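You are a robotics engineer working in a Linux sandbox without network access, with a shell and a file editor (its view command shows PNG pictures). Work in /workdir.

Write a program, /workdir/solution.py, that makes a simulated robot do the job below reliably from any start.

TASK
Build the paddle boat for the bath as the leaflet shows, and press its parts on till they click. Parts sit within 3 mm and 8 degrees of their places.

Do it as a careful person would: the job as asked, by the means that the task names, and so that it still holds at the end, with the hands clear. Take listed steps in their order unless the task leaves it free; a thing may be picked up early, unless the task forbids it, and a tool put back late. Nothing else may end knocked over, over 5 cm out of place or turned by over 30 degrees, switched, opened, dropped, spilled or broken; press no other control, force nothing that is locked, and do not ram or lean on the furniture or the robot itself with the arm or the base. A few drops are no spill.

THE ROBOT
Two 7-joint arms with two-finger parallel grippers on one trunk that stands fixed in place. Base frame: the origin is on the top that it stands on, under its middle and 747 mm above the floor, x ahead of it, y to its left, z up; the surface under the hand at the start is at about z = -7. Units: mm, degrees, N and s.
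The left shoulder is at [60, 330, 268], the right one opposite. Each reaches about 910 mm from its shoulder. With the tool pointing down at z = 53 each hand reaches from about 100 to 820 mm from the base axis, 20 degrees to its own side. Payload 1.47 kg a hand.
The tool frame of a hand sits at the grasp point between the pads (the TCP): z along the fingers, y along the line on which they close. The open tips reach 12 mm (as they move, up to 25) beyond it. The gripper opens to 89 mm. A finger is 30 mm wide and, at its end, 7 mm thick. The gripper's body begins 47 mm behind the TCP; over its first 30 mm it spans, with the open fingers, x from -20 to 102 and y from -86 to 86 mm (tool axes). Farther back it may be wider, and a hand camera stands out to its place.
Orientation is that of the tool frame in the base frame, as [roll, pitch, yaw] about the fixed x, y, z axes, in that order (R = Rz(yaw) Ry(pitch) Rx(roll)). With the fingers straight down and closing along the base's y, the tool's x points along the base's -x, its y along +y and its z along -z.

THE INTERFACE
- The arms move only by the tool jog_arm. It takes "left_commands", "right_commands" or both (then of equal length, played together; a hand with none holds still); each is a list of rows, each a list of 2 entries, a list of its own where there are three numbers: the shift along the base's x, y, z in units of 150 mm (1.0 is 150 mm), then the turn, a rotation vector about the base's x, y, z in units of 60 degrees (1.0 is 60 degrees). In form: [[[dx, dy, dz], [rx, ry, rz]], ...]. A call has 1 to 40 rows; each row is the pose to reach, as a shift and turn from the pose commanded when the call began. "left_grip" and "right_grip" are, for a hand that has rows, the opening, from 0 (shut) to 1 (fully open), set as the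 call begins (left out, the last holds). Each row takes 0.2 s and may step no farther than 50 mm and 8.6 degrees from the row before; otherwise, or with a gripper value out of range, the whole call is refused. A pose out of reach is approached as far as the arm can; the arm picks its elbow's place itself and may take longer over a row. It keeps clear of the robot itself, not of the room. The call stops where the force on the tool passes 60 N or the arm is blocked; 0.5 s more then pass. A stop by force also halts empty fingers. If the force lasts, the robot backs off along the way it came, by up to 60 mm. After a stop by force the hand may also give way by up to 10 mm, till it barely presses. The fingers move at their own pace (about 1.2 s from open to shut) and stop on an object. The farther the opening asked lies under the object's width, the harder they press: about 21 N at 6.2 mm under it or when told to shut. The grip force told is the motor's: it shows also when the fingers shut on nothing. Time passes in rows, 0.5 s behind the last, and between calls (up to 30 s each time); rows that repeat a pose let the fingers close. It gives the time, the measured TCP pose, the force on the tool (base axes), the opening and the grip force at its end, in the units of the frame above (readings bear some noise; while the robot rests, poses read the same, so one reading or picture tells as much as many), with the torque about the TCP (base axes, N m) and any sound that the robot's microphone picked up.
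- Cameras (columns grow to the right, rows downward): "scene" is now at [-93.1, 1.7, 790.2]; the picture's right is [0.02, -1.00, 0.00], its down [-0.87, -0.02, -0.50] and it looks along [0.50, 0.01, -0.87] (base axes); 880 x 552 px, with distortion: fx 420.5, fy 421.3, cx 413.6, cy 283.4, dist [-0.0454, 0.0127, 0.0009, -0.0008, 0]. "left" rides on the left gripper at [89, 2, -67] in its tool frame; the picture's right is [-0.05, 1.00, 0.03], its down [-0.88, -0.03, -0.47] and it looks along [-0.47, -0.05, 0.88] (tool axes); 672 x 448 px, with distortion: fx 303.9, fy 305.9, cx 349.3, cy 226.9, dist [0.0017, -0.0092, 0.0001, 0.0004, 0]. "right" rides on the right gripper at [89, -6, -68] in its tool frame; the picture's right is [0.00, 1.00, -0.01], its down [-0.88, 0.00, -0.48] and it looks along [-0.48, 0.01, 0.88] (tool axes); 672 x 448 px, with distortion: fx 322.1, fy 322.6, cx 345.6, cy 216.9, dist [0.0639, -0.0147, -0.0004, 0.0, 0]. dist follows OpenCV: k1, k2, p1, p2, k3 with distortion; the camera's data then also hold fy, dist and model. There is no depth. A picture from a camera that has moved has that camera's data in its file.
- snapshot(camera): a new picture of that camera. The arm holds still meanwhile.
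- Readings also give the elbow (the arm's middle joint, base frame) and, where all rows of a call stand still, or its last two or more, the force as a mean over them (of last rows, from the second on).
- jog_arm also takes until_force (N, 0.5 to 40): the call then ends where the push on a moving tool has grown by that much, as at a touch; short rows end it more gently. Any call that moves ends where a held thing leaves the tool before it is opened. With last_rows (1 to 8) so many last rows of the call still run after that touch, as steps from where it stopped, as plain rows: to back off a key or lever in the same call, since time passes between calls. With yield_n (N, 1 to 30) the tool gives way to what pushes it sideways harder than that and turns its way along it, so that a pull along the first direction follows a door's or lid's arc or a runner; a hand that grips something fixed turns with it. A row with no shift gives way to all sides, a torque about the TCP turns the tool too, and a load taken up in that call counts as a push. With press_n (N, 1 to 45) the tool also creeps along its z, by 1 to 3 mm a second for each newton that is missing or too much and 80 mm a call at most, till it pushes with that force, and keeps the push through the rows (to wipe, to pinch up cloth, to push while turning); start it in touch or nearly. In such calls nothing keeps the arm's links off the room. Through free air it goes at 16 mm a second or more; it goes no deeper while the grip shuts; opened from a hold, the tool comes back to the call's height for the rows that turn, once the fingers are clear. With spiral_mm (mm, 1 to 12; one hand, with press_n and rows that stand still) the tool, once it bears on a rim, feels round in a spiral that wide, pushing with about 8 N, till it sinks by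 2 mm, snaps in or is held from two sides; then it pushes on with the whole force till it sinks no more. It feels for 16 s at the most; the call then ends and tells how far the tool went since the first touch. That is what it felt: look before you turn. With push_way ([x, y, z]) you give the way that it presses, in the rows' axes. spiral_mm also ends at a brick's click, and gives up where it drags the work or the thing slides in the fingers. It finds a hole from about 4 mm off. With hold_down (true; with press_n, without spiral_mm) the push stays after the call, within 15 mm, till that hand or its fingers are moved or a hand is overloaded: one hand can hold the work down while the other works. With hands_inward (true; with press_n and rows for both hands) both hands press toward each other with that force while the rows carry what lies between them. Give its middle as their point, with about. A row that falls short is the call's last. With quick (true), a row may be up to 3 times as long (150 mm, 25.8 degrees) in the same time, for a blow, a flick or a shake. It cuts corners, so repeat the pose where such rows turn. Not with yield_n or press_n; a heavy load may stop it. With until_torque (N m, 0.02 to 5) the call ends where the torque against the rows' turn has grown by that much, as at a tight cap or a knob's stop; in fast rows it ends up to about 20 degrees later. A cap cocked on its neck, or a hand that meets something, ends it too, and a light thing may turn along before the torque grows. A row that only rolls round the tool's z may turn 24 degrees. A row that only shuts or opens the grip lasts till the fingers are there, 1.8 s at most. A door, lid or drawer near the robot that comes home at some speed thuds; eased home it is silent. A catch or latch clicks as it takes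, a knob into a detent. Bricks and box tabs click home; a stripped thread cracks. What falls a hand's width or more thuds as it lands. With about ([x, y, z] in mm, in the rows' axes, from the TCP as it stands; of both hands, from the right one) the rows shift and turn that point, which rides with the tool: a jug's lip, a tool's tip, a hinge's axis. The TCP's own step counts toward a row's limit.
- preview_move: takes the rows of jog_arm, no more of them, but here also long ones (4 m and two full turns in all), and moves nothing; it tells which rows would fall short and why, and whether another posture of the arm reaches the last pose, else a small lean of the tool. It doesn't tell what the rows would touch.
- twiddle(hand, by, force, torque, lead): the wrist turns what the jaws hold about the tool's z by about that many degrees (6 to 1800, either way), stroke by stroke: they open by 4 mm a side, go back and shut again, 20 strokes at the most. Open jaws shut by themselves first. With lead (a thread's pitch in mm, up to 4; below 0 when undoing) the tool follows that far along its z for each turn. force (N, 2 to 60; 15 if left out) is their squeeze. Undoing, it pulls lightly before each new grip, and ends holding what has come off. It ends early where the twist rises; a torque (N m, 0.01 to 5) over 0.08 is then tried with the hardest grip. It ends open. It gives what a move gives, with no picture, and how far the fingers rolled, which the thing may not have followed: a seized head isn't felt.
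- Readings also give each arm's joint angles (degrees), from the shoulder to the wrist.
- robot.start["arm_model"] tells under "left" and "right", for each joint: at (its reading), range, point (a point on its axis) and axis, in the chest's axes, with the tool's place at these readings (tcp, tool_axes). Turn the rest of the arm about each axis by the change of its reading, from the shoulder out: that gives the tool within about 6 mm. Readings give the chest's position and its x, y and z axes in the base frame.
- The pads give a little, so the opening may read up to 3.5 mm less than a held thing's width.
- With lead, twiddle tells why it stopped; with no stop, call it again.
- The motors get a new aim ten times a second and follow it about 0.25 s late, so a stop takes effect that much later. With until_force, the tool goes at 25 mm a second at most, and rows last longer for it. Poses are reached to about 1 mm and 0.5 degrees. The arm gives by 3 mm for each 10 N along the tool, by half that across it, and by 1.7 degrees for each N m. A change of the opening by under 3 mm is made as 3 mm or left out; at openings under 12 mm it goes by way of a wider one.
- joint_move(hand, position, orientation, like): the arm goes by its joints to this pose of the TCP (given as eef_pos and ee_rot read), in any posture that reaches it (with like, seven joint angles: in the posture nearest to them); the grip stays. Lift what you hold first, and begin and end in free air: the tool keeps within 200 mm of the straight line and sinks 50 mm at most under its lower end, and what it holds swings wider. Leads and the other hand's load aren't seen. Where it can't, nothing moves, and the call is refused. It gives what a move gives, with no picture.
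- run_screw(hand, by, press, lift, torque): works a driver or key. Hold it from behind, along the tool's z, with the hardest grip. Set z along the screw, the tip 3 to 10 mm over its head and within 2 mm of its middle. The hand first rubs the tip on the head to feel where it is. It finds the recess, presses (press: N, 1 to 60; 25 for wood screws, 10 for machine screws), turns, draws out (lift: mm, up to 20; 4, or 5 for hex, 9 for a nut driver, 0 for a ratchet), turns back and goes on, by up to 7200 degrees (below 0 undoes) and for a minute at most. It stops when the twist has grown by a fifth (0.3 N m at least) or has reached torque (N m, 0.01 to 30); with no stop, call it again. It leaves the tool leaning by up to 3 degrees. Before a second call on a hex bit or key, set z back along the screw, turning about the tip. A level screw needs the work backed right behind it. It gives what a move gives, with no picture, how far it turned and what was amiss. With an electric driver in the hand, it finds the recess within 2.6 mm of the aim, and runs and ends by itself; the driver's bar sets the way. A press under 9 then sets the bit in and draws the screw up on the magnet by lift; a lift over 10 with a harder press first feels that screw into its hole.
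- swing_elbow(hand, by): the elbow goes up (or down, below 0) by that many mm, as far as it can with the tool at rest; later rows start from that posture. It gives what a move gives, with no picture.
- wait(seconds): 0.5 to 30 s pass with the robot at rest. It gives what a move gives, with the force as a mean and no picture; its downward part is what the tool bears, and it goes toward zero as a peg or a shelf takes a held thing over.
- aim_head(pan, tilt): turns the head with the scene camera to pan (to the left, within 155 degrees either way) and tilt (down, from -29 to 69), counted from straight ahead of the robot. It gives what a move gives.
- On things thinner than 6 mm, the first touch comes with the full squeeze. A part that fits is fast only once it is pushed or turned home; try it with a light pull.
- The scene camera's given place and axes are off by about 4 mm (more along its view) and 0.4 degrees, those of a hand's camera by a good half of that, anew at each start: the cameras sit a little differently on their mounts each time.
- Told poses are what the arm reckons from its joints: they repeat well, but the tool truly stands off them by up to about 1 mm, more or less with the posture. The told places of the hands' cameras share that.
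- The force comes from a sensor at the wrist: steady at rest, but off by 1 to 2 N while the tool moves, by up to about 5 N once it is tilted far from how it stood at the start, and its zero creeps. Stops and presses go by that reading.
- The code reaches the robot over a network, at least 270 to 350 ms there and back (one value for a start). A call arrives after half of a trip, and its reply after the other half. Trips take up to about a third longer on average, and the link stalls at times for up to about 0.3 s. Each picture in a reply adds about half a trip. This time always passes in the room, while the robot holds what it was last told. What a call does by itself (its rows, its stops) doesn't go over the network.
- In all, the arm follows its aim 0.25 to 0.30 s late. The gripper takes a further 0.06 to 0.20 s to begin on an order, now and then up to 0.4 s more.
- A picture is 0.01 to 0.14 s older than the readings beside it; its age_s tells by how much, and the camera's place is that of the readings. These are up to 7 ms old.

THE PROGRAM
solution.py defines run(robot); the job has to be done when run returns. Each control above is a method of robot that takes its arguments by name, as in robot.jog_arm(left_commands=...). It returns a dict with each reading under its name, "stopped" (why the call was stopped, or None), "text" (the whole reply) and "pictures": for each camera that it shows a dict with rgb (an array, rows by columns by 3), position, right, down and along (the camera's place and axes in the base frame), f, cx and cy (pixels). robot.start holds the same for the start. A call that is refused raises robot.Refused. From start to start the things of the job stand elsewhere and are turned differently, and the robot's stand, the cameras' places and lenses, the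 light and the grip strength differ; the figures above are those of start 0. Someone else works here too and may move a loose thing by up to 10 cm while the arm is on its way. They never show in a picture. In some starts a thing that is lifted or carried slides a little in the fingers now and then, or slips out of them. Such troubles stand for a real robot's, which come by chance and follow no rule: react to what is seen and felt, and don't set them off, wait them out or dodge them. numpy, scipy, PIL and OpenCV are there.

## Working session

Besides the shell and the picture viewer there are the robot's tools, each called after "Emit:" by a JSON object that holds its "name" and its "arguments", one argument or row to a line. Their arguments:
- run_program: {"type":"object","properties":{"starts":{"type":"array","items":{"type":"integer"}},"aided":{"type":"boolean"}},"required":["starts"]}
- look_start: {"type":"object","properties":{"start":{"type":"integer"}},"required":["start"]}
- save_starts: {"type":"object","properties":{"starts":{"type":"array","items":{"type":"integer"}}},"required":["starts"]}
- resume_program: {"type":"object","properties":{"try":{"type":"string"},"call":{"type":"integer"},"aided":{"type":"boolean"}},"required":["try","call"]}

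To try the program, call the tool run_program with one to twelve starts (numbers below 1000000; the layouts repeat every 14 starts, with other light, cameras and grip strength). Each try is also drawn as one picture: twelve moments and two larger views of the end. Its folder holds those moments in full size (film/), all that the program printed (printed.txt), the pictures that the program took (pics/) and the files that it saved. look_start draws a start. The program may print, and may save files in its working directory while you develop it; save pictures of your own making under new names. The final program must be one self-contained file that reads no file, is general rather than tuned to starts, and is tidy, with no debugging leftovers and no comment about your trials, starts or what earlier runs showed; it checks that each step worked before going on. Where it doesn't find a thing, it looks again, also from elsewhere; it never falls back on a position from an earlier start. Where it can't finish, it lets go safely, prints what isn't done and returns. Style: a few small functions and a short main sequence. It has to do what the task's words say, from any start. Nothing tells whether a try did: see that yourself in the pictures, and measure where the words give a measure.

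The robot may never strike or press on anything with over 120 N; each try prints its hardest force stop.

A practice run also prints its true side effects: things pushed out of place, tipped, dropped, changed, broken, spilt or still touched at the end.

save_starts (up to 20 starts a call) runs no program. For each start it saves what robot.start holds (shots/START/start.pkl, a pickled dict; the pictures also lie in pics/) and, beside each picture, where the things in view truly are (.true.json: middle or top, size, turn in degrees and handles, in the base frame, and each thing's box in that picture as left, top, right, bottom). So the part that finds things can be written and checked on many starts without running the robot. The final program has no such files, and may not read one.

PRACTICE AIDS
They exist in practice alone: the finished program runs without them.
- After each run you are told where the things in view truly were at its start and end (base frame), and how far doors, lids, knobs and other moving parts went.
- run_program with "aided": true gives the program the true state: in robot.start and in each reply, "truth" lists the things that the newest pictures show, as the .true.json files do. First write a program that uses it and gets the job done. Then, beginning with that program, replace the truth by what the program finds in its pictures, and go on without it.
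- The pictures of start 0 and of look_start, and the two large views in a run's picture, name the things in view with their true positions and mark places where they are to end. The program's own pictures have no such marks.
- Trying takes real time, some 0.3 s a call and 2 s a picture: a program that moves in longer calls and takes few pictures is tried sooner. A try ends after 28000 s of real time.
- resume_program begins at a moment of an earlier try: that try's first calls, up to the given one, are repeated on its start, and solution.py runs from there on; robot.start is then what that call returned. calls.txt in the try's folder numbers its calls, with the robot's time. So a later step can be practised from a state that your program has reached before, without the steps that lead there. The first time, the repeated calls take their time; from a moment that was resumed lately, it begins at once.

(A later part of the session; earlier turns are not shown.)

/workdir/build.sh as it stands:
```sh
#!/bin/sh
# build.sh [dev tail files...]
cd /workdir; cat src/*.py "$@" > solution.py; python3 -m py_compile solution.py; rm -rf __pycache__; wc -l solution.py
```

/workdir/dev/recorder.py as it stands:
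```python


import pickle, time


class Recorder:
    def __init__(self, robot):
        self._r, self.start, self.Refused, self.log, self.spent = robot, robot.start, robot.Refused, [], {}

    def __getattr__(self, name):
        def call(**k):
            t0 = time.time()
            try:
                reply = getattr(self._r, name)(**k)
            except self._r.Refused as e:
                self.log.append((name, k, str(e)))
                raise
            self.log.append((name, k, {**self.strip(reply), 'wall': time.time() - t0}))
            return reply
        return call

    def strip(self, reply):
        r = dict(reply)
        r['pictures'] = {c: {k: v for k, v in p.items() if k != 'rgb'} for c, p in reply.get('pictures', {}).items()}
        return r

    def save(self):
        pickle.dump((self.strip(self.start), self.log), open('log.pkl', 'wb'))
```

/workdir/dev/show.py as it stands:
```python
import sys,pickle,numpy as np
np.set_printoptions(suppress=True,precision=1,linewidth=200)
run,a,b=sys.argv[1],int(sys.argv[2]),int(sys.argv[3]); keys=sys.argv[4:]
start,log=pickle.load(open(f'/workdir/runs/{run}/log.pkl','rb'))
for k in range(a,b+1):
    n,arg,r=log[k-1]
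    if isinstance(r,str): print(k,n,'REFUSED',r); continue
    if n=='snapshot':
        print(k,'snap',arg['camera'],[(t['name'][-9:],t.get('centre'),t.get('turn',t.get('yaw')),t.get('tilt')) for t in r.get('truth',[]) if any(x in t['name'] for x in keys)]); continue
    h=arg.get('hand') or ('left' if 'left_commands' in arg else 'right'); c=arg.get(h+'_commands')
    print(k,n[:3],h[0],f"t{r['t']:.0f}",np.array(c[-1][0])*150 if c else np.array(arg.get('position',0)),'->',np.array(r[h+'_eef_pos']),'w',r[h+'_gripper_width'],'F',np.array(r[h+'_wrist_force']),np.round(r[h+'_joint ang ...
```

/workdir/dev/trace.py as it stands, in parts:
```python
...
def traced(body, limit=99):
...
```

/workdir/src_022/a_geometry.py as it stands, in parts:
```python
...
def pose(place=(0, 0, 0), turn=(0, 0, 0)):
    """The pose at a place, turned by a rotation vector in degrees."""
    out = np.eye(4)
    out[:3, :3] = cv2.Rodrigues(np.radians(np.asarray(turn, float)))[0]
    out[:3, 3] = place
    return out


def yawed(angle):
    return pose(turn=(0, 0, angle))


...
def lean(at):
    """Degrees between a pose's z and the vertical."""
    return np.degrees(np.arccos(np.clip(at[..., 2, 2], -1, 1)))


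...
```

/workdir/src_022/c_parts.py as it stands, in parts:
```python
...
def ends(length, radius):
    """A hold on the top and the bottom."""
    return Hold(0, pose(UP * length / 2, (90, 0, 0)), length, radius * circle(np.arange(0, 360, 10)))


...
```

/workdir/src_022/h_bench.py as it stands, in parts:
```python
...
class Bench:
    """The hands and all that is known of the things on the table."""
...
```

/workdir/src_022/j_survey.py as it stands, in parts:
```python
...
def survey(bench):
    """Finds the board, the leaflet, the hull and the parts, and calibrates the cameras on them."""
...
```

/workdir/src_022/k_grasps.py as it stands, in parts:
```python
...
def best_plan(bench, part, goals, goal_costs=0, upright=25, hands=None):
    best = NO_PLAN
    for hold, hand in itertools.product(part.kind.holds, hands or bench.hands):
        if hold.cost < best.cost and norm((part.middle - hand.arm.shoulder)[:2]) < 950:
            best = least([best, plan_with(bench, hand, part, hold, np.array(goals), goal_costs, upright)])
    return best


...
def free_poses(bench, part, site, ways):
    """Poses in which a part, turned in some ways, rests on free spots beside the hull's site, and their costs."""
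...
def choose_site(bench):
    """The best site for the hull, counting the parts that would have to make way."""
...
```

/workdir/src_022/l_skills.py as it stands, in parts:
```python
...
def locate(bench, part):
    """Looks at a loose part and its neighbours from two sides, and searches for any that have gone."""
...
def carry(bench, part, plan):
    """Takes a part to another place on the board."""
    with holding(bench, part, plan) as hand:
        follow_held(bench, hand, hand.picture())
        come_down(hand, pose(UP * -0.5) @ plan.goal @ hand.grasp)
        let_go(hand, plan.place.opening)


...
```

View /workdir/v/a.png

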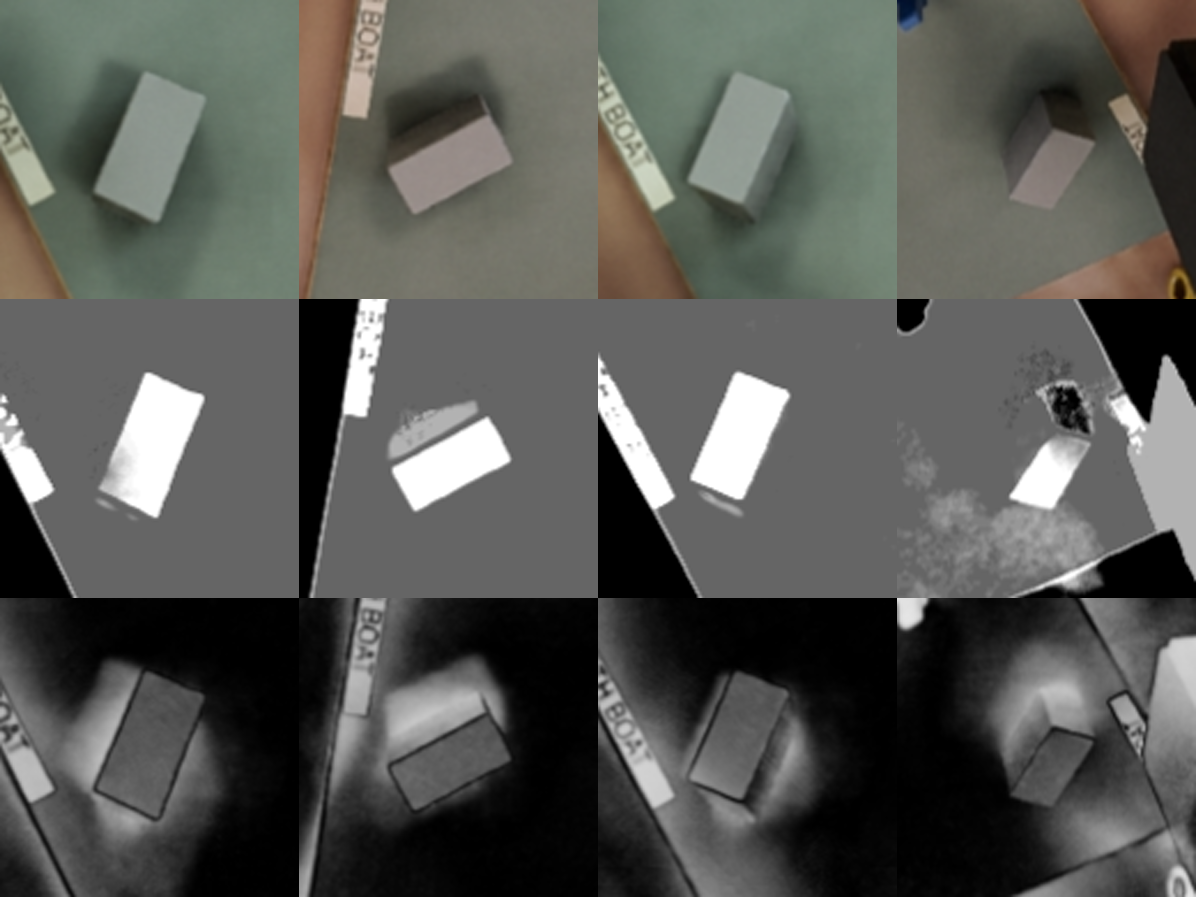

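```bash
cd /workdir && awk '($1>=745 && $1<=835)' runs/022_start29/trace.txt | cut -c1-230; python3 dev/show.py 022_start29 750 812 flag | grep -v joi; awk '($1>=545)' runs/022_start32/trace.txt | cut -c1-230 | head -20; python3 dev/show.py 022_start32 552 570 q heelhouse 2>&1 | head -30
```

```text
747 CHECKPOINT flag
751 TAKE flag left cost 242 (0,0) lean 2/2 w 25.4 [440.1 -55.3  15.8] L89 -> [488.  -15.1  15.1] L89 t 1509.7
753    grip_part flag 0.80 [ 0.  -0.2  0. ] [-0.  0.  0.] err [ 0.2 -0.4  1.8] lean 89/90
761    follow_held flag 0.81 [-0.4  0.1  1.2] [0.  0.  0.8] err [-0.2 -0.4  0.5] lean 89/90
771 TAKE flag left cost 331 (9,7) lean 19/70 w 25.4 [487.4 -32.2  15.4] L90 -> [475.5 -32.5  15.2] L90 t 1547.8
773    grip_part flag 0.68 [-0.1 -0.4  0. ] [ 0.  0. -0.] err [-0.7 -0.6  1.4] lean 90/90
777    width 0.0
777 FAILED the fingers don't hold the part ['grip_part', 'check_grip']
787    fit_boat 0.65 [65, 65] [-0.3  0.1  0. ] [-0.  -0.   0.2] err [ 0.2 -0.5  0.2] lean 0/0
787 CHECKPOINT flag
791    settle flag 0.14 [-2.8 -2.4 -0.7] [-2.   0.9 10.5] err [-9.2  5.8  3.2] lean 89/90
791    settle flag 0.39 [ 1.8 -4.4 -4.2] [ 1.7 -8.4 12.4] err [-1.8  2.1 -4.5] lean 100/90
791    settle flag 0.70 [ 3.  -6.4  0.6] [ 7.  -7.3 -1.6] err [-0.6  0.1  0.6] lean 95/90
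791    settle flag 0.69 [ 3.1 -6.2 -0.5] [14.3  0.9 -0.8] err [-0.6  0.1  0.5] lean 90/90
791    settle flag 0.48 [ 4.2 -5.8 -3. ] [-2.7  1.1  4.9] err [-2.1  0.5  4.7] lean 73/90
791    settle flag 0.14 [ 4.8 -3.9  1. ] [-0.7 -1.8 -6.2] err [-8.8  2.8  6. ] lean 80/90
791    settle flag 0.18 [ 3.4 -3.8 -0.6] [-1.2 -0.3 -1.1] err [-8.7  2.4  1.6] lean 96/90
791 TAKE flag left cost 266 (3,0) lean 4/4 w 25.4 [496.4 -39.9  13.8] L94 -> [483.9 -15.9  16.9] L94 t 1591.2
794    grip_part flag 0.65 [0.3 0.7 0. ] [0. 0. 0.] err [-0.3  0.8  1.8] lean 94/90
802    follow_held flag 0.55 [-0.8  0.   0.8] [-0.   0.   2.2] err [-1.6  1.3  0.3] lean 94/89
812    settle flag 0.75 [-1.2 -0.2 -1.1] [ 0.3 -2.7  2.4] err [-0.7 -0.3  0.2] lean 92/90
812 TAKE flag left cost 418 (1,1) lean 3/3 w 25.4 [488.3 -32.3  13. ] L92 -> [492.  -15.8  16. ] L92 t 1632.2
814    grip_part flag 0.71 [0.  0.1 0. ] [-0. -0. -0.] err [-0.7 -0.2  1. ] lean 92/90
822    follow_held flag 0.76 [-0.5  0.2  1.2] [-0.  0. -0.] err [-0.3  0.3 -0.3] lean 92/90
832 TAKE flag left cost 572 (0,0) lean 3/3 w 25.4 [488.2 -32.   12.8] L91 -> [491.9 -15.7  15.7] L91 t 1670.2
834    grip_part flag 0.71 [0.5 0.1 0. ] [0. 0. 0.] err [-0.3  0.1  0.8] lean 91/90
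751 snap left [('boat flag', [440.0, -55.0, 14.0], 104.0, 90)]
753 snap left [('boat flag', [440.0, -55.0, 14.0], 104.0, 90)]
754 jog l t1519 [0. 0. 0.] -> [436.5 -43.2 115.2] w 41.3 F [ 0.7 -0.8 -0.7]    
755 jog l t1523 [  0.1   0.1 -75.3] -> [436.7 -42.7  39.8] w 41.3 F [ 0.4 -0.6 -0.5]    
756 jog l t1524 [-0.  -0.4 -0.2] -> [436.6 -43.5  40. ] w 41.3 F [ 0.2 -0.9 -0.7]    
757 jog l t1525 [0. 0. 0.] -> [436.9 -43.2  40.1] w 25.3 F [ 0.5 -0.7 -0.2]    
758 jog l t1526 [-0.   0.   0.2] -> [436.9 -43.2  40.1] w 25.3 F [ 0.5 -0.7 -0.4]    
759 jog l t1528 [ 0.  0. 75.] -> [436.5 -42.8 114.3] w 25.3 F [ 0.2 -0.5 -0.5]    
761 snap left [('boat flag', [489.0, -32.0, 90.0], 44.0, 90)]
762 jog l t1535 [ -1.1  -0.3 -74.1] -> [496.2 -23.7  41. ] w 25.3 F [ 0.4 -0.3 -0.6]    
763 jog l t1536 [ 0.6 -0.1 -0.2] -> [496.3 -23.7  41.3] w 25.3 F [ 0.6 -0.3 -0.6]    
764 jog l t1537 [0. 0. 0.] -> [496.5 -23.6  41.3] w 41.6 F [ 0.5 -0.2 -0.3]    
765 jog l t1538 [0.  0.  0.2] -> [496.5 -23.6  41.2] w 41.6 F [ 0.3 -0.4 -0.4]    
766 jog l t1540 [ 0.  0. 75.] -> [495.9 -23.2 115.9] w 41.6 F [ 0.6 -0.2 -0.7]    
767 jog l t1541 [0. 0. 0.] -> [496.2 -23.4 115.9] w 89.0 F [ 0.6 -0.2 -0.5]    
769 snap left [('boat flag', [488.0, -32.0, 14.0], 45.0, 90)]
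771 snap left [('boat flag', [488.0, -32.0, 14.0], 45.0, 90)]
773 snap left [('boat flag', [488.0, -32.0, 14.0], 45.0, 90)]
774 jog l t1557 [0. 0. 0.] -> [481.7 -37.6 113.5] w 41.3 F [ 0.5 -0.2 -0.6]    
775 jog l t1561 [ -0.1  -0.3 -75.1] -> [481.9 -37.7  37.9] w 40.6 F [ 0.4 -0.3 -0.5]    
776 jog l t1562 [-0.3 -0.2  0.4] -> [481.7 -37.6  38.7] w 41.3 F [ 0.3 -0.1 -1. ]    
777 jog l t1564 [0. 0. 0.] -> [479.3 -39.4  47. ] w 0.0 F [-8.7  4.8 14.4]    
778 jog l t1566 [0. 0. 0.] -> [480.9 -38.6  42.1] w 41.6 F [ 0.4 -0.4 -0.6]    
779 jog l t1567 [-0.  -0.   0.1] -> [481.5 -38.7  39.2] w 41.6 F [ 0.5 -0.7 -0.3]    
780 jog l t1568 [ 0.  0. 75.] -> [480.9 -38.2 114.6] w 41.6 F [ 0.4 -0.5 -0.7]    
781 jog l t1570 [0. 0. 0.] -> [480.9 -38.2 114.4] w 89.0 F [ 0.4 -0.3 -0.4]    
784 snap left [('boat flag', [497.0, -40.0, 12.0], 57.0, 90)]
787 snap left [('boat flag', [497.0, -40.0, 12.0], 57.0, 90)]
789 snap left [('boat flag', [497.0, -40.0, 12.0], 57.0, 90)]
791 snap left [('boat flag', [497.0, -40.0, 12.0], 57.0, 90)]
794 snap left [('boat flag', [497.0, -40.0, 12.0], 57.0, 90)]
795 jog l t1605 [0. 0. 0.] -> [504.4 -31.5 116.8] w 41.6 F [ 0.5 -0.5 -0.5]    
796 jog l t1609 [  0.2   0.9 -75.4] -> [504.3 -30.3  41.6] w 41.6 F [ 0.5 -0.6 -0.1]    
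797 jog l t1610 [ 0.2 -0.3 -1.4] -> [504.7 -31.3  40.4] w 41.6 F [ 0.6 -0.6 -0.2]    
798 jog l t1611 [0. 0. 0.] -> [504.6 -31.1  40.1] w 25.9 F [ 0.5 -0.2  0.1]    
799 jog l t1612 [ 0.1 -0.1  1.3] -> [504.4 -31.   41.3] w 25.9 F [ 0.4 -0.3 -0.4]    
800 jog l t1614 [ 0.  0. 75.] -> [504.8 -30.8 116.4] w 25.9 F [ 0.7 -0.3 -0.6]    
802 snap left [('boat flag', [489.0, -34.0, 89.0], 58.0, 89)]
803 jog l t1619 [  0.1   0.7 -74.9] -> [495.9 -23.5  41.4] w 25.9 F [ 0.6 -0.6 -0.4]    
804 jog l t1620 [ 0.5  0.3 -0.7] -> [496.9 -23.   40.6] w 25.9 F [ 0.5 -0.2 -0.2]    
805 jog l t1622 [0. 0. 0.] -> [496.6 -23.   40.9] w 41.9 F [ 0.7 -0.3 -0.3]    
806 jog l t1623 [ 0.1 -0.1  1.2] -> [496.8 -23.1  42.2] w 41.9 F [ 0.7 -0.4 -0.2]    
807 jog l t1624 [ 0.  0. 75.] -> [497.3 -23.2 117.6] w 41.9 F [ 0.4 -0.5 -0.6]    
808 jog l t1626 [0. 0. 0.] -> [497.5 -23.4 117.4] w 89.0 F [ 0.4 -0.5 -0.6]    
810 snap left [('boat flag', [489.0, -32.0, 12.0], 60.0, 90)]
812 snap left [('boat flag', [489.0, -32.0, 12.0], 60.0, 90)]
547 CHECKPOINT wheelhouse
552    settle wheelhouse 0.51 [-0.4 -0.2  0.9] [-1.5  4.1 -0.2] err [-0.  -0.2 -0.4] lean 0/0
552    settle wheelhouse 0.31 [-0.3  0.8 -1. ] [-7.6  2.9 -1.2] err [ 0.9 -1.9  0.5] lean 10/0
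552    settle wheelhouse 0.52 [-0.1 -0.4 -0.7] [-5.2 -9.8 -0.1] err [ 0.5 -0.2  1. ] lean 2/0
552    settle wheelhouse 0.51 [-0.4 -1.  -0.8] [ 8.  -4.1  0.3] err [ 0.4 -0.3  0.9] lean 3/0
552    settle wheelhouse 0.50 [-0.2 -1.1 -1. ] [10.  10.8  0.5] err [ 0.3 -0.2  0.6] lean 3/0
552    settle wheelhouse 0.29 [ 1.9 -0.3  1. ] [3.2 5.9 0.9] err [-1.9 -1.   2.2] lean 14/0
552    settle wheelhouse 0.25 [5.  5.4 5.3] [ 11.4 -12.6   1.9] err [-2.  -1.7  3.7] lean 37/0
552    settle wheelhouse 0.51 [ 0.  -0.1  0. ] [0.  0.  0.1] err [ 0.  -0.3 -0.3] lean 0/0
552 TAKE wheelhouse right cost 28 (11,1) lean 20/20 w 39.3 [  70.  -131.3    9.2] L0 -> [463.2  74.2  70.1] L0 t 1145.6
552 FAILED no free way for the right arm ['grip_part', 'travel', 'route', 'route']
552 FAILED no free way for the right arm ['park', 'travel', 'route', 'route']
552 FAILED no free way for the right arm ['park', 'travel', 'route', 'route']
552 FAILED no free way for the right arm ['park', 'travel', 'route', 'route']
552 FAILED no free way for the right arm ['park', 'travel', 'route', 'route']
552 FAILED no free way for the right arm ['park', 'travel', 'route', 'route']
552 FAILED no free way for the right arm ['<module>', 'go', 'run', 'persist']
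552 FAILED no free way for the right arm ['park', 'travel', 'route', 'route']
552 snap right [('heelhouse', [70.0, -131.0, 9.0], -160.0, 0), ('ouse roof', [336.0, 192.0, 6.0], 1.0, 0)]
Traceback (most recent call last):
  File "/workdir/dev/show.py", line 6, in <module>
    n,arg,r=log[k-1]
            ~~~^^^^^
IndexError: list index out of range
```

```bash
cd /workdir && cat > dev/tail_x.py <<'E'
def body(robot):
    b = Bench(robot); survey(b); p = b.parts[-1]; site = choose_site(b)
    p.kind = p.kind._replace(holds=[ends(24, 2)], rests=[(90, r) for r in (0, 30, 60, 96, 264, 300, 330)])
    def roll(at): return np.degrees(np.arctan2(at[2, 1], -at[2, 0]))
    sign = None
    for target in (None, 45, 30, 15, 60, 38, 22, 0, None):
        try:
            locate(b, p); print('FLAG', round(roll(p.at)), p.middle, [(t['centre'], t['size'], t.get('foot_top_z')) for t in robot.log[-1][2].get('truth', []) if 'flag' in t['name']])
            if sign and target is None: break
            sign = np.sign(roll(p.at))
            way = p.at if target is None else pose(turn=(0, 90, 0)) @ yawed(sign * target)
            lying, costs = free_poses(b, p, site, [way]); plan = best_plan(b, p, lying, costs)
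            print('  to', round(roll(way)), plan.cost, plan.cost < 1e9 and (round(lean(-plan.pick.tool)), round(lean(-plan.place.tool))))
            carry(b, p, plan)
        except Failed as e: print(e)
run = traced(body)
E
./build.sh dev/recorder.py dev/trace.py dev/tail_x.py
```

```text
1976 solution.py
```

Emit:
{"name": "run_program", "arguments": {
  "starts": [29,22,16],
  "aided": true
}}

```text
start 29: the program ran to its end; ended at 508 s after 255 calls; force stops 0; side effects: none; picture: runs/023_start29/film.png
truly, at the start (base frame, mm): boat hull middle [283.0, 321.0, 31.0], turned -153.0 degrees; paddle wheel middle [506.0, 96.0, 35.0], turned 64.0 degrees; life ring middle [476.0, 353.0, 12.0], turned 19.0 degrees; boat cabin middle [499.0, 465.0, 27.0], turned -165.0 degrees; axle clip middle [396.0, 168.0, 14.0], turned -100.0 degrees; axle clip middle [353.0, 55.0, 14.0], turned -97.0 degrees; deck vent middle [356.0, 139.0, 17.0], turned 47.0 degrees; deck vent middle [209.0, 102.0, 14.0], turned 167.0 degrees; wheelhouse middle [596.0, 606.0, 21.0], turned 168.0 degrees; smokestack middle [373.0, 608.0, 19.0], turned -139.0 degrees; smokestack crown middle [341.0, 462.0, 14.0], turned -66.0 degrees; duck captain middle [430.0, 27.0, 19.0], turned -94.0 degrees; boat mast middle [528.0, 182.0, 15.0], turned -149.0 degrees; boat flag middle [440.0, -55.0, 14.0], turned 104.0 degrees; bath boat board middle [421.0, 290.0, 3.0], turned -102.0 degrees; boat leaflet middle [695.0, 242.0, 126.0], turned -101.0 degrees
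truly, at the end (base frame, mm): boat hull middle [283.0, 321.0, 31.0], turned -153.0 degrees; ballast block middle [239.0, 519.0, 16.0], turned -85.0 degrees; paddle wheel middle [506.0, 96.0, 35.0], turned 64.0 degrees; life ring middle [476.0, 353.0, 12.0], turned 19.0 degrees; boat cabin middle [499.0, 465.0, 27.0], turned -165.0 degrees; axle clip middle [396.0, 168.0, 14.0], turned -100.0 degrees; axle clip middle [353.0, 55.0, 14.0], turned -97.0 degrees; deck vent middle [356.0, 139.0, 17.0], turned 47.0 degrees; deck vent middle [209.0, 102.0, 14.0], turned 167.0 degrees; wheelhouse middle [596.0, 606.0, 21.0], turned 168.0 degrees; smokestack middle [373.0, 608.0, 19.0], turned -139.0 degrees; wheelhouse roof middle [259.0, 593.0, 7.0], turned -14.0 degrees; smokestack crown middle [341.0, 462.0, 14.0], turned -66.0 degrees; duck captain middle [430.0, 27.0, 19.0], turned -94.0 degrees; boat mast middle [528.0, 182.0, 15.0], turned -149.0 degrees; boat flag middle [465.0, -19.0, 12.0], turned -28.0 degrees
FLAG 90 [440.3 -54.9  15.5] [([440.0, -55.0, 14.0], [40.0, 17.0, 26.0], [6.0, 23.0])]
  to 90 25.60800819637826 (1, 1)
FLAG 89 [486.9 -32.6  15.7] [([487.0, -32.0, 15.0], [40.0, 17.0, 26.0], [6.0, 23.0])]
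  to 45 39.12688294361347 (39, 5)
FLAG 104 [470.2 -31.8  12.6] [([470.0, -32.0, 12.0], [40.0, 17.0, 26.0], [-1.0, 25.0])]
  to 30 46.79499281628669 (4, 70)
FLAG 27 [489.  -32.5  26. ] [([489.0, -33.0, 25.0], [40.0, 17.0, 26.0], [3.0, 47.0])]
  to 15 29.26865042827527 (7, 5)
FLAG 33 [476.7 -51.9  25.9] [([474.0, -56.0, 11.0], [40.0, 17.0, 26.0], [-4.0, 26.0])]
  to 60 35.676523752527274 (4, 30)
172 the flag has turned in the fingers
the flag has turned in the fingers
FLAG 106 [474. -55.  13.] [([474.0, -55.0, 11.0], [40.0, 17.0, 26.0], [-3.0, 25.0])]
  to 38 44.30519188309908 (6, 62)
FLAG 102 [471.6 -20.6  13.1] [([471.0, -22.0, 12.0], [40.0, 17.0, 26.0], [-1.0, 25.0])]
  to 22 88.39799152324794 (12, 68)
FLAG 2 [475.4 -24.5  27.7] [([465.0, -20.0, 12.0], [40.0, 17.0, 26.0], [-1.0, 25.0])]
  to 0 25.854861680384083 (3, 0)
242 the flag has turned in the fingers
the flag has turned in the fingers
FLAG 104 [465.1 -18.4  12.7] [([465.0, -19.0, 12.0], [40.0, 17.0, 26.0], [-1.0, 25.0])]
wall 577 cpu 108 MB 502

start 22: the program ran to its end; ended at 528 s after 259 calls; force stops 0; side effects: none; picture: runs/023_start22/film.png
truly, at the start (base frame, mm): boat hull middle [550.0, -261.0, 25.0], turned 81.0 degrees; ballast block middle [394.0, -205.0, 17.0], turned -175.0 degrees; paddle wheel middle [725.0, -170.0, 30.0], turned 108.0 degrees; life ring middle [281.0, -99.0, 7.0], turned 35.0 degrees; boat cabin middle [423.0, -137.0, 22.0], turned -7.0 degrees; axle clip middle [722.0, -283.0, 8.0], turned -7.0 degrees; axle clip middle [869.0, -296.0, 8.0], turned -115.0 degrees; deck vent middle [767.0, -69.0, 11.0], turned 71.0 degrees; deck vent middle [704.0, -63.0, 11.0], turned -151.0 degrees; wheelhouse middle [352.0, 87.0, 17.0], turned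 109.0 degrees; smokestack middle [283.0, 15.0, 13.0], turned -45.0 degrees; wheelhouse roof middle [508.0, -42.0, 8.0], turned 178.0 degrees; smokestack crown middle [527.0, 46.0, 8.0], turned -21.0 degrees; duck captain middle [647.0, -86.0, 13.0], turned 50.0 degrees; boat mast middle [843.0, -175.0, 9.0], turned -150.0 degrees; boat flag middle [653.0, -22.0, 9.0], turned -23.0 degrees
truly, at the end (base frame, mm): boat hull middle [550.0, -261.0, 25.0], turned 81.0 degrees; ballast block middle [394.0, -205.0, 17.0], turned -175.0 degrees; paddle wheel middle [725.0, -170.0, 30.0], turned 108.0 degrees; life ring middle [281.0, -99.0, 7.0], turned 35.0 degrees; boat cabin middle [423.0, -137.0, 22.0], turned -7.0 degrees; axle clip middle [722.0, -283.0, 8.0], turned -7.0 degrees; axle clip middle [869.0, -296.0, 8.0], turned -115.0 degrees; deck vent middle [767.0, -69.0, 11.0], turned 71.0 degrees; deck vent middle [704.0, -63.0, 11.0], turned -151.0 degrees; wheelhouse middle [352.0, 87.0, 17.0], turned 109.0 degrees; smokestack middle [283.0, 15.0, 13.0], turned -45.0 degrees; wheelhouse roof middle [508.0, -42.0, 8.0], turned 178.0 degrees; smokestack crown middle [527.0, 46.0, 8.0], turned -21.0 degrees; duck captain middle [647.0, -86.0, 13.0], turned 50.0 degrees; boat mast middle [843.0, -175.0, 9.0], turned -150.0 degrees; boat flag middle [601.0, -85.0, 6.0], turned 151.0 degrees
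FLAG 89 [652.7 -21.5   9.8] [([653.0, -22.0, 9.0], [41.0, 17.0, 26.0], [0.0, 17.0])]
  to 89 44.39683107019498 (3, 3)
FLAG 87 [588.7 -15.3   9.6] [([589.0, -15.0, 9.0], [41.0, 17.0, 26.0], [0.0, 17.0])]
  to 45 53.10367824027958 (37, 5)
FLAG 104 [591.4   3.1   6.2] [([591.0, 3.0, 6.0], [41.0, 17.0, 26.0], [-7.0, 19.0])]
  to 30 85.47402704299869 (4, 70)
FLAG 102 [608.4 -27.4   6.7] [([608.0, -27.0, 6.0], [41.0, 17.0, 26.0], [-7.0, 19.0])]
  to 15 194.09170672476478 (12, 75)
145 something is in the way
something is in the way
FLAG 103 [608.9 -27.4   7. ] [([609.0, -27.0, 6.0], [41.0, 17.0, 26.0], [-7.0, 19.0])]
  to 60 60.878655106076046 (6, 40)
FLAG 105 [ 235.1 -171.8    6.2] [([235.0, -172.0, 6.0], [41.0, 17.0, 26.0], [-7.0, 19.0])]
  to 38 81.11855131989492 (5, 62)
FLAG 103 [593.7 -81.9   6.2] [([594.0, -82.0, 6.0], [41.0, 17.0, 26.0], [-7.0, 19.0])]
  to 22 127.32878893805088 (14, 68)
FLAG 3 [590.1 -78.9  21. ] [([601.0, -85.0, 6.0], [41.0, 17.0, 26.0], [-7.0, 19.0])]
  to 0 39.28349668773157 (3, 0)
245 the flag has turned in the fingers
the flag has turned in the fingers
FLAG 103 [601.1 -85.    6.5] [([601.0, -85.0, 6.0], [41.0, 17.0, 26.0], [-7.0, 19.0])]
wall 631 cpu 131 MB 504

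start 16: the program ran to its end; ended at 544 s after 264 calls; force stops 0; side effects: none; picture: runs/023_start16/film.png
truly, at the start (base frame, mm): boat hull middle [530.0, -60.0, 27.0], turned 1.0 degrees; ballast block middle [467.0, 23.0, 20.0], turned 111.0 degrees; paddle wheel middle [756.0, -44.0, 31.0], turned -1.0 degrees; life ring middle [362.0, -120.0, 11.0], turned -79.0 degrees; boat cabin middle [330.0, 20.0, 24.0], turned -59.0 degrees; axle clip middle [835.0, -64.0, 12.0], turned -88.0 degrees; axle clip middle [716.0, -128.0, 12.0], turned 166.0 degrees; deck vent middle [661.0, 104.0, 15.0], turned 103.0 degrees; deck vent middle [818.0, 86.0, 15.0], turned -48.0 degrees; wheelhouse middle [219.0, 101.0, 20.0], turned 48.0 degrees; smokestack middle [257.0, 0.0, 16.0], turned 128.0 degrees; wheelhouse roof middle [247.0, -124.0, 12.0], turned 174.0 degrees; smokestack crown middle [404.0, -142.0, 12.0], turned -6.0 degrees; duck captain middle [554.0, -223.0, 10.0], turned -164.0 degrees; boat mast middle [600.0, 12.0, 13.0], turned 122.0 degrees; boat flag middle [685.0, 36.0, 12.0], turned -76.0 degrees
truly, at the end (base frame, mm): boat hull middle [530.0, -60.0, 27.0], turned 1.0 degrees; ballast block middle [465.0, 21.0, 20.0], turned 110.0 degrees; paddle wheel middle [756.0, -44.0, 31.0], turned -1.0 degrees; life ring middle [362.0, -120.0, 11.0], turned -79.0 degrees; boat cabin middle [330.0, 20.0, 24.0], turned -59.0 degrees; axle clip middle [835.0, -64.0, 12.0], turned -88.0 degrees; axle clip middle [716.0, -128.0, 12.0], turned 166.0 degrees; deck vent middle [661.0, 104.0, 15.0], turned 103.0 degrees; deck vent middle [818.0, 86.0, 15.0], turned -48.0 degrees; wheelhouse middle [219.0, 101.0, 20.0],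 turned 48.0 degrees; smokestack middle [257.0, 0.0, 16.0], turned 128.0 degrees; wheelhouse roof middle [247.0, -124.0, 12.0], turned 174.0 degrees; smokestack crown middle [404.0, -142.0, 12.0], turned -6.0 degrees; duck captain middle [554.0, -223.0, 10.0], turned -164.0 degrees; boat mast middle [600.0, 12.0, 13.0], turned 122.0 degrees; boat flag middle [328.0, 150.0, 23.0], turned 151.0 degrees
FLAG 88 [683.7  37.1  12.9] [([685.0, 36.0, 12.0], [36.0, 15.0, 22.0], [5.0, 20.0])]
  to 88 37.218895789520275 (3, 3)
FLAG 102 [299.5 151.1  10.2] [([300.0, 151.0, 10.0], [36.0, 15.0, 22.0], [-1.0, 22.0])]
  to 45 83.41768162454304 (8, 65)
FLAG 102 [599.8 111.   10.2] [([601.0, 110.0, 10.0], [36.0, 15.0, 22.0], [-1.0, 22.0])]
  to 30 81.40396335482166 (3, 70)
FLAG -4 [594.8 109.8  22.8] [([605.0, 110.0, 10.0], [36.0, 15.0, 22.0], [-1.0, 22.0])]
  to -15 39.406681035713355 (6, 5)
145 the flag has turned in the fingers
the flag has turned in the fingers
FLAG -2 [594.1 109.7  23.1] [([605.0, 110.0, 10.0], [36.0, 15.0, 22.0], [-1.0, 22.0])]
  to -60 63.4727966894274 (2, 60)
173 the flag has turned in the fingers
the flag has turned in the fingers
FLAG 103 [604.6 109.   10.1] [([606.0, 109.0, 10.0], [36.0, 15.0, 22.0], [-1.0, 22.0])]
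  to 38 74.69802463773081 (4, 62)
202 something is in the way
something is in the way
FLAG 103 [605.2 109.3  10.1] [([606.0, 109.0, 10.0], [36.0, 15.0, 22.0], [-1.0, 22.0])]
  to 22 199.9005450092112 (13, 68)
FLAG 30 [584.3 108.8  21.4] [([585.0, 109.0, 22.0], [36.0, 15.0, 22.0], [3.0, 41.0])]
  to 0 42.82469375513797 (1, 30)
FLAG 2 [327.1 150.6  22.9] [([328.0, 150.0, 23.0], [36.0, 15.0, 22.0], [5.0, 41.0])]
wall 643 cpu 137 MB 511
```

```bash
cd /workdir && python3 dev/show.py 023_start22 136 150 flag q | grep -v joi; python3 dev/show.py 023_start16 192 207 flag q| grep -v joi; grep -h "TAKE\|FAILED" runs/023_start22/trace.txt runs/023_start16/trace.txt | cut -c1-200; python3 dev/show.py 023_start22 66 130 flag | grep -v joi
```

```text
136 jog r t293 [0. 0. 0.] -> [612.  -29.3 104.9] w 41.2 F [-0.2  0.3 -0.4] [25 46  1 70  8 73 51]   
137 jog r t297 [  0.2   0.5 -75. ] -> [612.2 -28.5  29.9] w 41.2 F [-0.2  0.  -0.1] [25 51  1 72  9 65 50]   
138 jog r t298 [-0.1 -0.3 -0.5] -> [612.3 -28.5  29.6] w 41.2 F [-0.1  0.3  0.1] [25 52  1 72  9 66 49]   
139 jog r t299 [0. 0. 0.] -> [612.1 -28.7  29.4] w 25.6 F [-0.3  0.1  0.2] [25 52  1 72  9 66 49]   
140 jog r t300 [ 0.1 -0.   0.5] -> [612.1 -28.7  29.4] w 25.6 F [-0.2  0.1  0.1] [25 52  1 72  9 66 49]   
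141 jog r t302 [ 0.  0. 75.] -> [612.2 -28.6 104.4] w 25.6 F [ 0.   0.2 -0.7] [25 46  1 69  8 74 51]   
144 snap right [('boat flag', [579.0, -73.0, 95.0], 151.0, 90)]
145 jog r t311 [ -0.8   0.6 -75.7] -> [557.3 -60.5  30.9] w 25.6 F [-0.2  0.4  1.2] [ 53  44  -3 111 -91  70 154]  stopped in row 16 (right hand): the force on the tool changed by as much as was asked; the 
146 jog r t312 [ 0.   0.  69.5] -> [557.3 -61.5 100.5] w 25.6 F [-0.1  0.2 -0.1] [ 53  34  -3 116 -89  70 148]   
149 jog r t321 [ -0.1  -0.4 -75.1] -> [611.8 -29.4  29.8] w 25.6 F [-0.3  0.2 -0.1] [25 52  1 72  9 66 50]   
150 jog r t322 [ 0.3  0.9 -0.4] -> [611.8 -28.3  29.8] w 25.6 F [-0.3  0.1 -0.1] [25 51  1 72  9 65 50]   
192 snap left [('boat flag', [606.0, 109.0, 10.0], -179.0, 90)]
193 jog l t406 [0. 0. 0.] -> [606.9 109.8 109.8] w 38.9 F [ 0.2 -0.1 -0.1] [20 32  1 93  2 58 21]   
194 jog l t410 [  0.1  -0.5 -74.7] -> [606.7 109.3  35.4] w 38.9 F [-0.1 -0.2  0.1] [20 38  1 95  2 49 20]   
195 jog l t411 [ 0.3 -0.1 -0.8] -> [607.  109.6  34.7] w 38.9 F [-0.3 -0.2  0.3] [20 38  1 95  2 49 20]   
196 jog l t413 [0. 0. 0.] -> [606.9 109.6  34.6] w 22.3 F [0. 0. 0.] [20 38  1 96  2 48 20]   
197 jog l t414 [0.  0.  0.4] -> [606.9 109.6  34.6] w 22.3 F [ 0.  -0.2 -0.1] [20 38  1 96  2 48 20]   
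198 jog l t416 [ 0.  0. 75.] -> [607.1 109.1 110.2] w 22.3 F [-0.2 -0.1 -0.1] [20 32  1 93  2 58 21]   
201 snap left [('boat flag', [583.0, 110.0, 96.0], -149.0, 89)]
202 jog l t425 [ -0.3  -0.2 -75.3] -> [564.9  98.6  37.7] w 22.3 F [-0.1 -0.6 -0.5] [ 44  35  -3 118 -91  56 149]  stopped in row 16 (left hand): the force on the tool changed by as much as was asked; the  
203 jog l t427 [ 0.  0. 70.] -> [564.4  98.4 108.2] w 22.3 F [ 0.1 -0.5 -0.8] [ 44  24  -2 122 -87  57 141]   
206 jog l t436 [ -0.2   0.  -75.2] -> [606.5 109.5  35.2] w 22.3 F [ 0.3 -0.1  0. ] [21 39  0 95  3 50 20]   
207 jog l t437 [ 0.1  0.2 -0.6] -> [606.5 109.4  34.4] w 22.3 F [ 0.3 -0.5  1.1] [21 38  0 96  3 48 20]   
68 TAKE flag right cost 44 (5,2) lean 3/3 w 25.6 [652.7 -21.5   9.8] L87 -> [574.5  -5.5   8.8] L87 t 154.6
91 TAKE flag right cost 53 (4,2) lean 37/5 w 25.6 [588.7 -15.3   9.6] L91 -> [620.2   2.1   8.8] L90 t 202.4
112 TAKE flag right cost 85 (2,22) lean 4/70 w 25.6 [591.4   3.1   6.2] L91 -> [577.  -24.1   8.8] L90 t 242.6
133 TAKE flag right cost 194 (41,88) lean 12/75 w 25.6 [608.4 -27.4   6.7] L92 -> [568.7 -82.2   8.8] L90 t 284.2
145 FAILED something is in the way ['body', 'carry', 'come_down', 'lower']
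160 TAKE flag left cost 61 (4,4) lean 6/40 w 25.6 [608.9 -27.4   7. ] L94 -> [ 256.6 -158.1    8.9] L90 t 338.1
185 TAKE flag left cost 81 (4,14) lean 5/62 w 25.6 [ 235.1 -171.8    6.2] L90 -> [565.  -80.    8.8] L90 t 387.3
210 TAKE flag right cost 127 (36,30) lean 14/68 w 25.6 [593.7 -81.9   6.2] L91 -> [567.5 -81.5   8.9] L90 t 434.2
235 TAKE flag right cost 39 (2,1) lean 3/0 w 25.6 [590.1 -78.9  21. ] L89 -> [577.5 -22.4   8.9] L90 t 481.0
245 FAILED the flag has turned in the fingers ['body', 'carry', 'follow_held', 'follow_held']
66 TAKE flag right cost 37 (3,5) lean 3/3 w 22.4 [683.7  37.1  12.9] L92 -> [297.5 133.5  12.8] L92 t 153.1
87 TAKE flag right cost 83 (5,19) lean 8/65 w 22.4 [299.5 151.1  10.2] L90 -> [576.1  98.1  12.2] L90 t 196.1
109 TAKE flag right cost 81 (3,20) lean 3/70 w 22.4 [599.8 111.   10.2] L91 -> [578.3  98.1  12.2] L90 t 237.0
131 TAKE flag left cost 39 (4,4) lean 6/5 w 22.4 [594.8 109.8  22.8] L90 -> [338.3 146.2  12.2] L90 t 279.4
145 FAILED the flag has turned in the fingers ['body', 'carry', 'follow_held', 'follow_held']
158 TAKE flag right cost 63 (2,14) lean 2/60 w 22.4 [594.1 109.7  23.1] L91 -> [377.5 163.9  12.2] L90 t 336.0
173 FAILED the flag has turned in the fingers ['body', 'carry', 'follow_held', 'follow_held']
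187 TAKE flag left cost 75 (5,17) lean 4/62 w 22.4 [604.6 109.   10.1] L92 -> [583.6  96.4  12.2] L90 t 390.9
202 FAILED something is in the way ['body', 'carry', 'come_down', 'lower']
216 TAKE flag left cost 200 (61,82) lean 13/68 w 22.4 [605.2 109.3  10.1] L89 -> [579.6  98.1  12.2] L90 t 451.4
240 TAKE flag right cost 43 (1,6) lean 1/30 w 22.4 [584.3 108.8  21.4] L89 -> [337.  143.9  12.2] L90 t 496.7
66 snap right [('boat flag', [653.0, -22.0, 9.0], -23.0, 90)]
68 snap right [('boat flag', [653.0, -22.0, 9.0], -23.0, 90)]
71 snap right [('boat flag', [653.0, -22.0, 9.0], -23.0, 90)]
72 jog r t167 [0. 0. 0.] -> [664.4 -25.4 107.4] w 41.6 F [ 0.   0.7 -0.1]    
73 jog r t170 [  0.4   0.1 -75. ] -> [664.5 -25.5  32.7] w 41.6 F [ 0.   0.6 -0.1]    
74 jog r t172 [ 0.3  0.1 -1.2] -> [664.7 -25.5  31.8] w 41.6 F [ 0.3  0.6 -0.2]    
75 jog r t173 [0. 0. 0.] -> [665.9 -25.   32. ] w 26.0 F [0.7 1.2 1.7]    
76 jog r t174 [0.  0.  0.9] -> [664.6 -25.2  32.1] w 26.0 F [0.5 0.6 1.1]    
77 jog r t176 [ 0.  0. 75.] -> [664.4 -26.1 105.7] w 26.0 F [ 0.2  0.6 -0.4]    
80 snap right [('boat flag', [589.0, -17.0, 83.0], 97.0, 90)]
81 jog r t187 [ -0.3   1.1 -74.4] -> [585.3  -3.4  32.9] w 26.0 F [ 0.   0.5 -0.1]    
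82 jog r t188 [ 0.4  0.8 -1.2] -> [585.5  -2.2  32. ] w 26.0 F [0.1 0.6 0.1]    
83 jog r t190 [0. 0. 0.] -> [585.5  -2.3  32. ] w 42.0 F [ 0.2  0.4 -0.2]    
84 jog r t191 [-0.1  0.   0.9] -> [585.8  -2.3  33.1] w 42.0 F [-0.2  0.6 -0.2]    
85 jog r t192 [ 0.  0. 75.] -> [585.6  -2.7 108.3] w 42.0 F [-0.2  0.6 -0.2]    
86 jog r t194 [0. 0. 0.] -> [585.5  -2.4 108.3] w 88.4 F [-0.1  0.5 -0.7]    
88 snap right [('boat flag', [589.0, -15.0, 9.0], 97.0, 90)]
91 snap right [('boat flag', [589.0, -15.0, 9.0], 97.0, 90)]
93 snap right [('boat flag', [589.0, -15.0, 9.0], 97.0, 90)]
94 jog r t209 [0. 0. 0.] -> [587.9  -8.8 109. ] w 41.2 F [-0.3  0.7 -0.2]    
95 jog r t213 [  0.1   0.4 -74.8] -> [588.3  -8.1  34.8] w 41.2 F [-0.2  0.7 -0.1]    
96 jog r t214 [-0.3 -0.2 -0.8] -> [588.3  -8.4  33.9] w 41.2 F [-0.2  0.6 -0.2]    
97 jog r t215 [0. 0. 0.] -> [588.4  -8.4  33.9] w 25.6 F [-0.2  0.7 -0.1]    
98 jog r t216 [ 0.  -0.1  0.2] -> [588.4  -8.4  33.9] w 25.6 F [-0.4  0.6  0. ]    
99 jog r t218 [ 0.  0. 75.] -> [587.6  -8.2 108.9] w 25.6 F [-0.1  0.4 -0.8]    
101 snap right [('boat flag', [605.0, -4.0, 92.0], -30.0, 89)]
102 jog r t227 [  0.3  -0.4 -76. ] -> [625.1 -15.8  31. ] w 25.6 F [-0.9 -0.1  2.1]    
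103 jog r t228 [ 0.1  0.3 -0.5] -> [625.1 -15.8  31. ] w 25.6 F [-1.  -0.1  2.4]    
104 jog r t229 [0. 0. 0.] -> [625.2 -15.5  29.6] w 42.0 F [-0.1  0.2 -0.1]    
105 jog r t230 [ 0.  -0.   0.1] -> [625.2 -15.5  29.7] w 42.0 F [-0.2  0.2 -0.2]    
106 jog r t232 [ 0.  0. 75.] -> [625.  -15.9 103.7] w 42.0 F [-0.1  0.3 -0.8]    
107 jog r t234 [0. 0. 0.] -> [624.9 -15.8 104.5] w 88.8 F [ 0.1  0.3 -0.1]    
109 snap right [('boat flag', [591.0, 3.0, 6.0], -28.0, 90)]
112 snap right [('boat flag', [591.0, 3.0, 6.0], -28.0, 90)]
114 snap right [('boat flag', [591.0, 3.0, 6.0], -28.0, 90)]
115 jog r t251 [0. 0. 0.] -> [590.6   2.8 106.4] w 42.0 F [ 0.   0.4 -0.2]    
116 jog r t254 [ -0.    0.3 -74.9] -> [590.4   3.   31.9] w 42.0 F [0.1 0.6 0.1]    
117 jog r t256 [ 0.2  0.1 -0.6] -> [590.3   3.   31.4] w 42.0 F [-0.2  0.6 -0.2]    
118 jog r t257 [0. 0. 0.] -> [590.3   3.1  31.4] w 25.6 F [-0.1  0.6 -0.1]    
119 jog r t258 [-0.   0.   0.1] -> [590.3   3.   31.4] w 25.6 F [-0.2  0.7 -0.1]    
120 jog r t260 [ 0.  0. 75.] -> [590.4   2.9 106.3] w 25.6 F [-0.2  0.3 -0.1]    
123 snap right [('boat flag', [589.0, -17.0, 94.0], 151.0, 90)]
124 jog r t272 [  0.1   0.2 -75.4] -> [567.7  -3.5  27.1] w 25.6 F [-0.2  0.4  0.5]    
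125 jog r t273 [-0.1 -0.5 -0.2] -> [567.7  -3.6  27.1] w 25.6 F [0.1 0.6 0.6]    
126 jog r t274 [0. 0. 0.] -> [567.4  -4.9  27.2] w 42.0 F [-0.2  0.1  0. ]    
127 jog r t275 [-0.1  0.1  0. ] -> [567.4  -4.9  27.2] w 42.0 F [-0.2  0.2  0.1]    
128 jog r t277 [ 0.  0. 75.] -> [567.   -4.6 102.1] w 42.0 F [-0.1  0.2 -0.1]    
129 jog r t279 [0. 0. 0.] -> [567.   -4.6 101.7] w 88.8 F [-0.1  0.1 -0.1]    
```

```bash
cd /workdir && python3 dev/show.py 023_start16 60 262 ballast | grep snap | grep -v '\[\]'; python3 dev/show.py 023_start16 198 204 q text; python3 dev/show.py 023_start22 142 147 q text; ls runs/023_start16/film
```

```text
60 snap right [('ast block', [467.0, 23.0, 20.0], 111.0, 0)]
62 snap right [('ast block', [467.0, 23.0, 20.0], 111.0, 0)]
64 snap right [('ast block', [467.0, 23.0, 20.0], 111.0, 0)]
66 snap right [('ast block', [467.0, 23.0, 20.0], 111.0, 0)]
68 snap right [('ast block', [467.0, 23.0, 20.0], 111.0, 0)]
77 snap right [('ast block', [467.0, 23.0, 20.0], 111.0, 0)]
85 snap right [('ast block', [467.0, 23.0, 20.0], 111.0, 0)]
87 snap right [('ast block', [467.0, 23.0, 20.0], 111.0, 0)]
89 snap right [('ast block', [467.0, 23.0, 20.0], 111.0, 0)]
98 snap right [('ast block', [467.0, 23.0, 20.0], 111.0, 0)]
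107 snap right [('ast block', [467.0, 23.0, 20.0], 111.0, 0)]
109 snap right [('ast block', [467.0, 23.0, 20.0], 111.0, 0)]
111 snap right [('ast block', [467.0, 23.0, 20.0], 111.0, 0)]
120 snap right [('ast block', [467.0, 23.0, 20.0], 111.0, 0)]
129 snap right [('ast block', [467.0, 23.0, 20.0], 111.0, 0)]
131 snap right [('ast block', [467.0, 23.0, 20.0], 111.0, 0)]
137 snap left [('ast block', [467.0, 23.0, 20.0], 111.0, 0)]
145 snap left [('ast block', [467.0, 23.0, 20.0], 111.0, 0)]
156 snap left [('ast block', [467.0, 23.0, 20.0], 111.0, 0)]
158 snap left [('ast block', [467.0, 23.0, 20.0], 111.0, 0)]
164 snap right [('ast block', [467.0, 23.0, 20.0], 111.0, 0)]
173 snap right [('ast block', [467.0, 23.0, 20.0], 111.0, 0)]
185 snap right [('ast block', [467.0, 23.0, 20.0], 111.0, 0)]
187 snap right [('ast block', [467.0, 23.0, 20.0], 111.0, 0)]
192 snap left [('ast block', [467.0, 23.0, 20.0], 111.0, 0)]
201 snap left [('ast block', [467.0, 23.0, 20.0], 111.0, 0)]
214 snap left [('ast block', [465.0, 21.0, 20.0], 110.0, 0)]
216 snap left [('ast block', [465.0, 21.0, 20.0], 110.0, 0)]
218 snap left [('ast block', [465.0, 21.0, 20.0], 110.0, 0)]
229 snap left [('ast block', [465.0, 21.0, 20.0], 110.0, 0)]
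238 snap left [('ast block', [465.0, 21.0, 20.0], 110.0, 0)]
240 snap left [('ast block', [465.0, 21.0, 20.0], 110.0, 0)]
245 snap right [('ast block', [465.0, 21.0, 20.0], 110.0, 0)]
254 snap right [('ast block', [465.0, 21.0, 20.0], 110.0, 0)]
262 snap right [('ast block', [465.0, 21.0, 20.0], 110.0, 0)]
198 jog l t416 [ 0.  0. 75.] -> [607.1 109.1 110.2] w 22.3 F [-0.2 -0.1 -0.1] [20 32  1 93  2 58 21]   
199 joi l t418 [572.8 145.9  88.5] -> [573.1 145.3  88.9] w 22.3 F [-0.1 -0.3 -0.4] [ 33  28  -1 107 -42  57  81]   
200 joi l t420 [565.   98.6 107.7] -> [564.8  98.8 107.5] w 22.3 F [-0.2 -0.5 -0.8] [ 44  24  -2 122 -86  56 140]   
201 snap left []
202 jog l t425 [ -0.3  -0.2 -75.3] -> [564.9  98.6  37.7] w 22.3 F [-0.1 -0.6 -0.5] [ 44  35  -3 118 -91  56 149]  stopped in row 16 (left hand): the force on the tool changed by as much as was asked; the  
203 jog l t427 [ 0.  0. 70.] -> [564.4  98.4 108.2] w 22.3 F [ 0.1 -0.5 -0.8] [ 44  24  -2 122 -87  57 141]   
204 joi l t429 [571.  147.8  88.1] -> [570.9 147.7  88. ] w 22.3 F [ 0.1 -0.4 -0.6] [ 32  28   0 107 -42  58  81]   
142 joi r t304 [ 567.5 -110.   108.8] -> [ 567.4 -109.3  109.1] w 25.6 F [-0.1 -0.1 -0.5] [ 40  36  -2  92 -39  76  97]   
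143 joi r t306 [558.4 -61.4 100.4] -> [558.7 -61.7 100.5] w 25.6 F [-0.2  0.3  0. ] [ 53  34  -3 116 -90  71 148]   
144 snap right []
145 jog r t311 [ -0.8   0.6 -75.7] -> [557.3 -60.5  30.9] w 25.6 F [-0.2  0.4  1.2] [ 53  44  -3 111 -91  70 154]  stopped in row 16 (right hand): the force on the tool changed by as much as was asked; the 
146 jog r t312 [ 0.   0.  69.5] -> [557.3 -61.5 100.5] w 25.6 F [-0.1  0.2 -0.1] [ 53  34  -3 116 -89  70 148]   
147 joi r t314 [ 566.8 -109.7  109.8] -> [ 566.8 -109.6  109.9] w 25.6 F [ 0.  -0.1  0.1] [ 40  36  -2  92 -39  75  96]   
00_0s.png
01_25s.png
02_49s.png
03_76s.png
04_104s.png
05_167s.png
06_201s.png
07_250s.png
08_312s.png
09_386s.png
10_452s.png
11_544s.png
```

```bash
cd /workdir && python3 - <<'E'
import cv2,numpy as np
a=[cv2.imread(f'runs/023_start16/film/{n}.png') for n in ('07_250s','05_167s')]
print([x.shape for x in a])
s=cv2.imread('start0/pics/000_scene.png')
a=[cv2.resize(x,(880,int(880*x.shape[0]/x.shape[1]))) for x in a[:1]]
cv2.imwrite('v/a.png',np.vstack(a+[s]))
E
```

```text
[(400, 640, 3), (400, 640, 3)]
```

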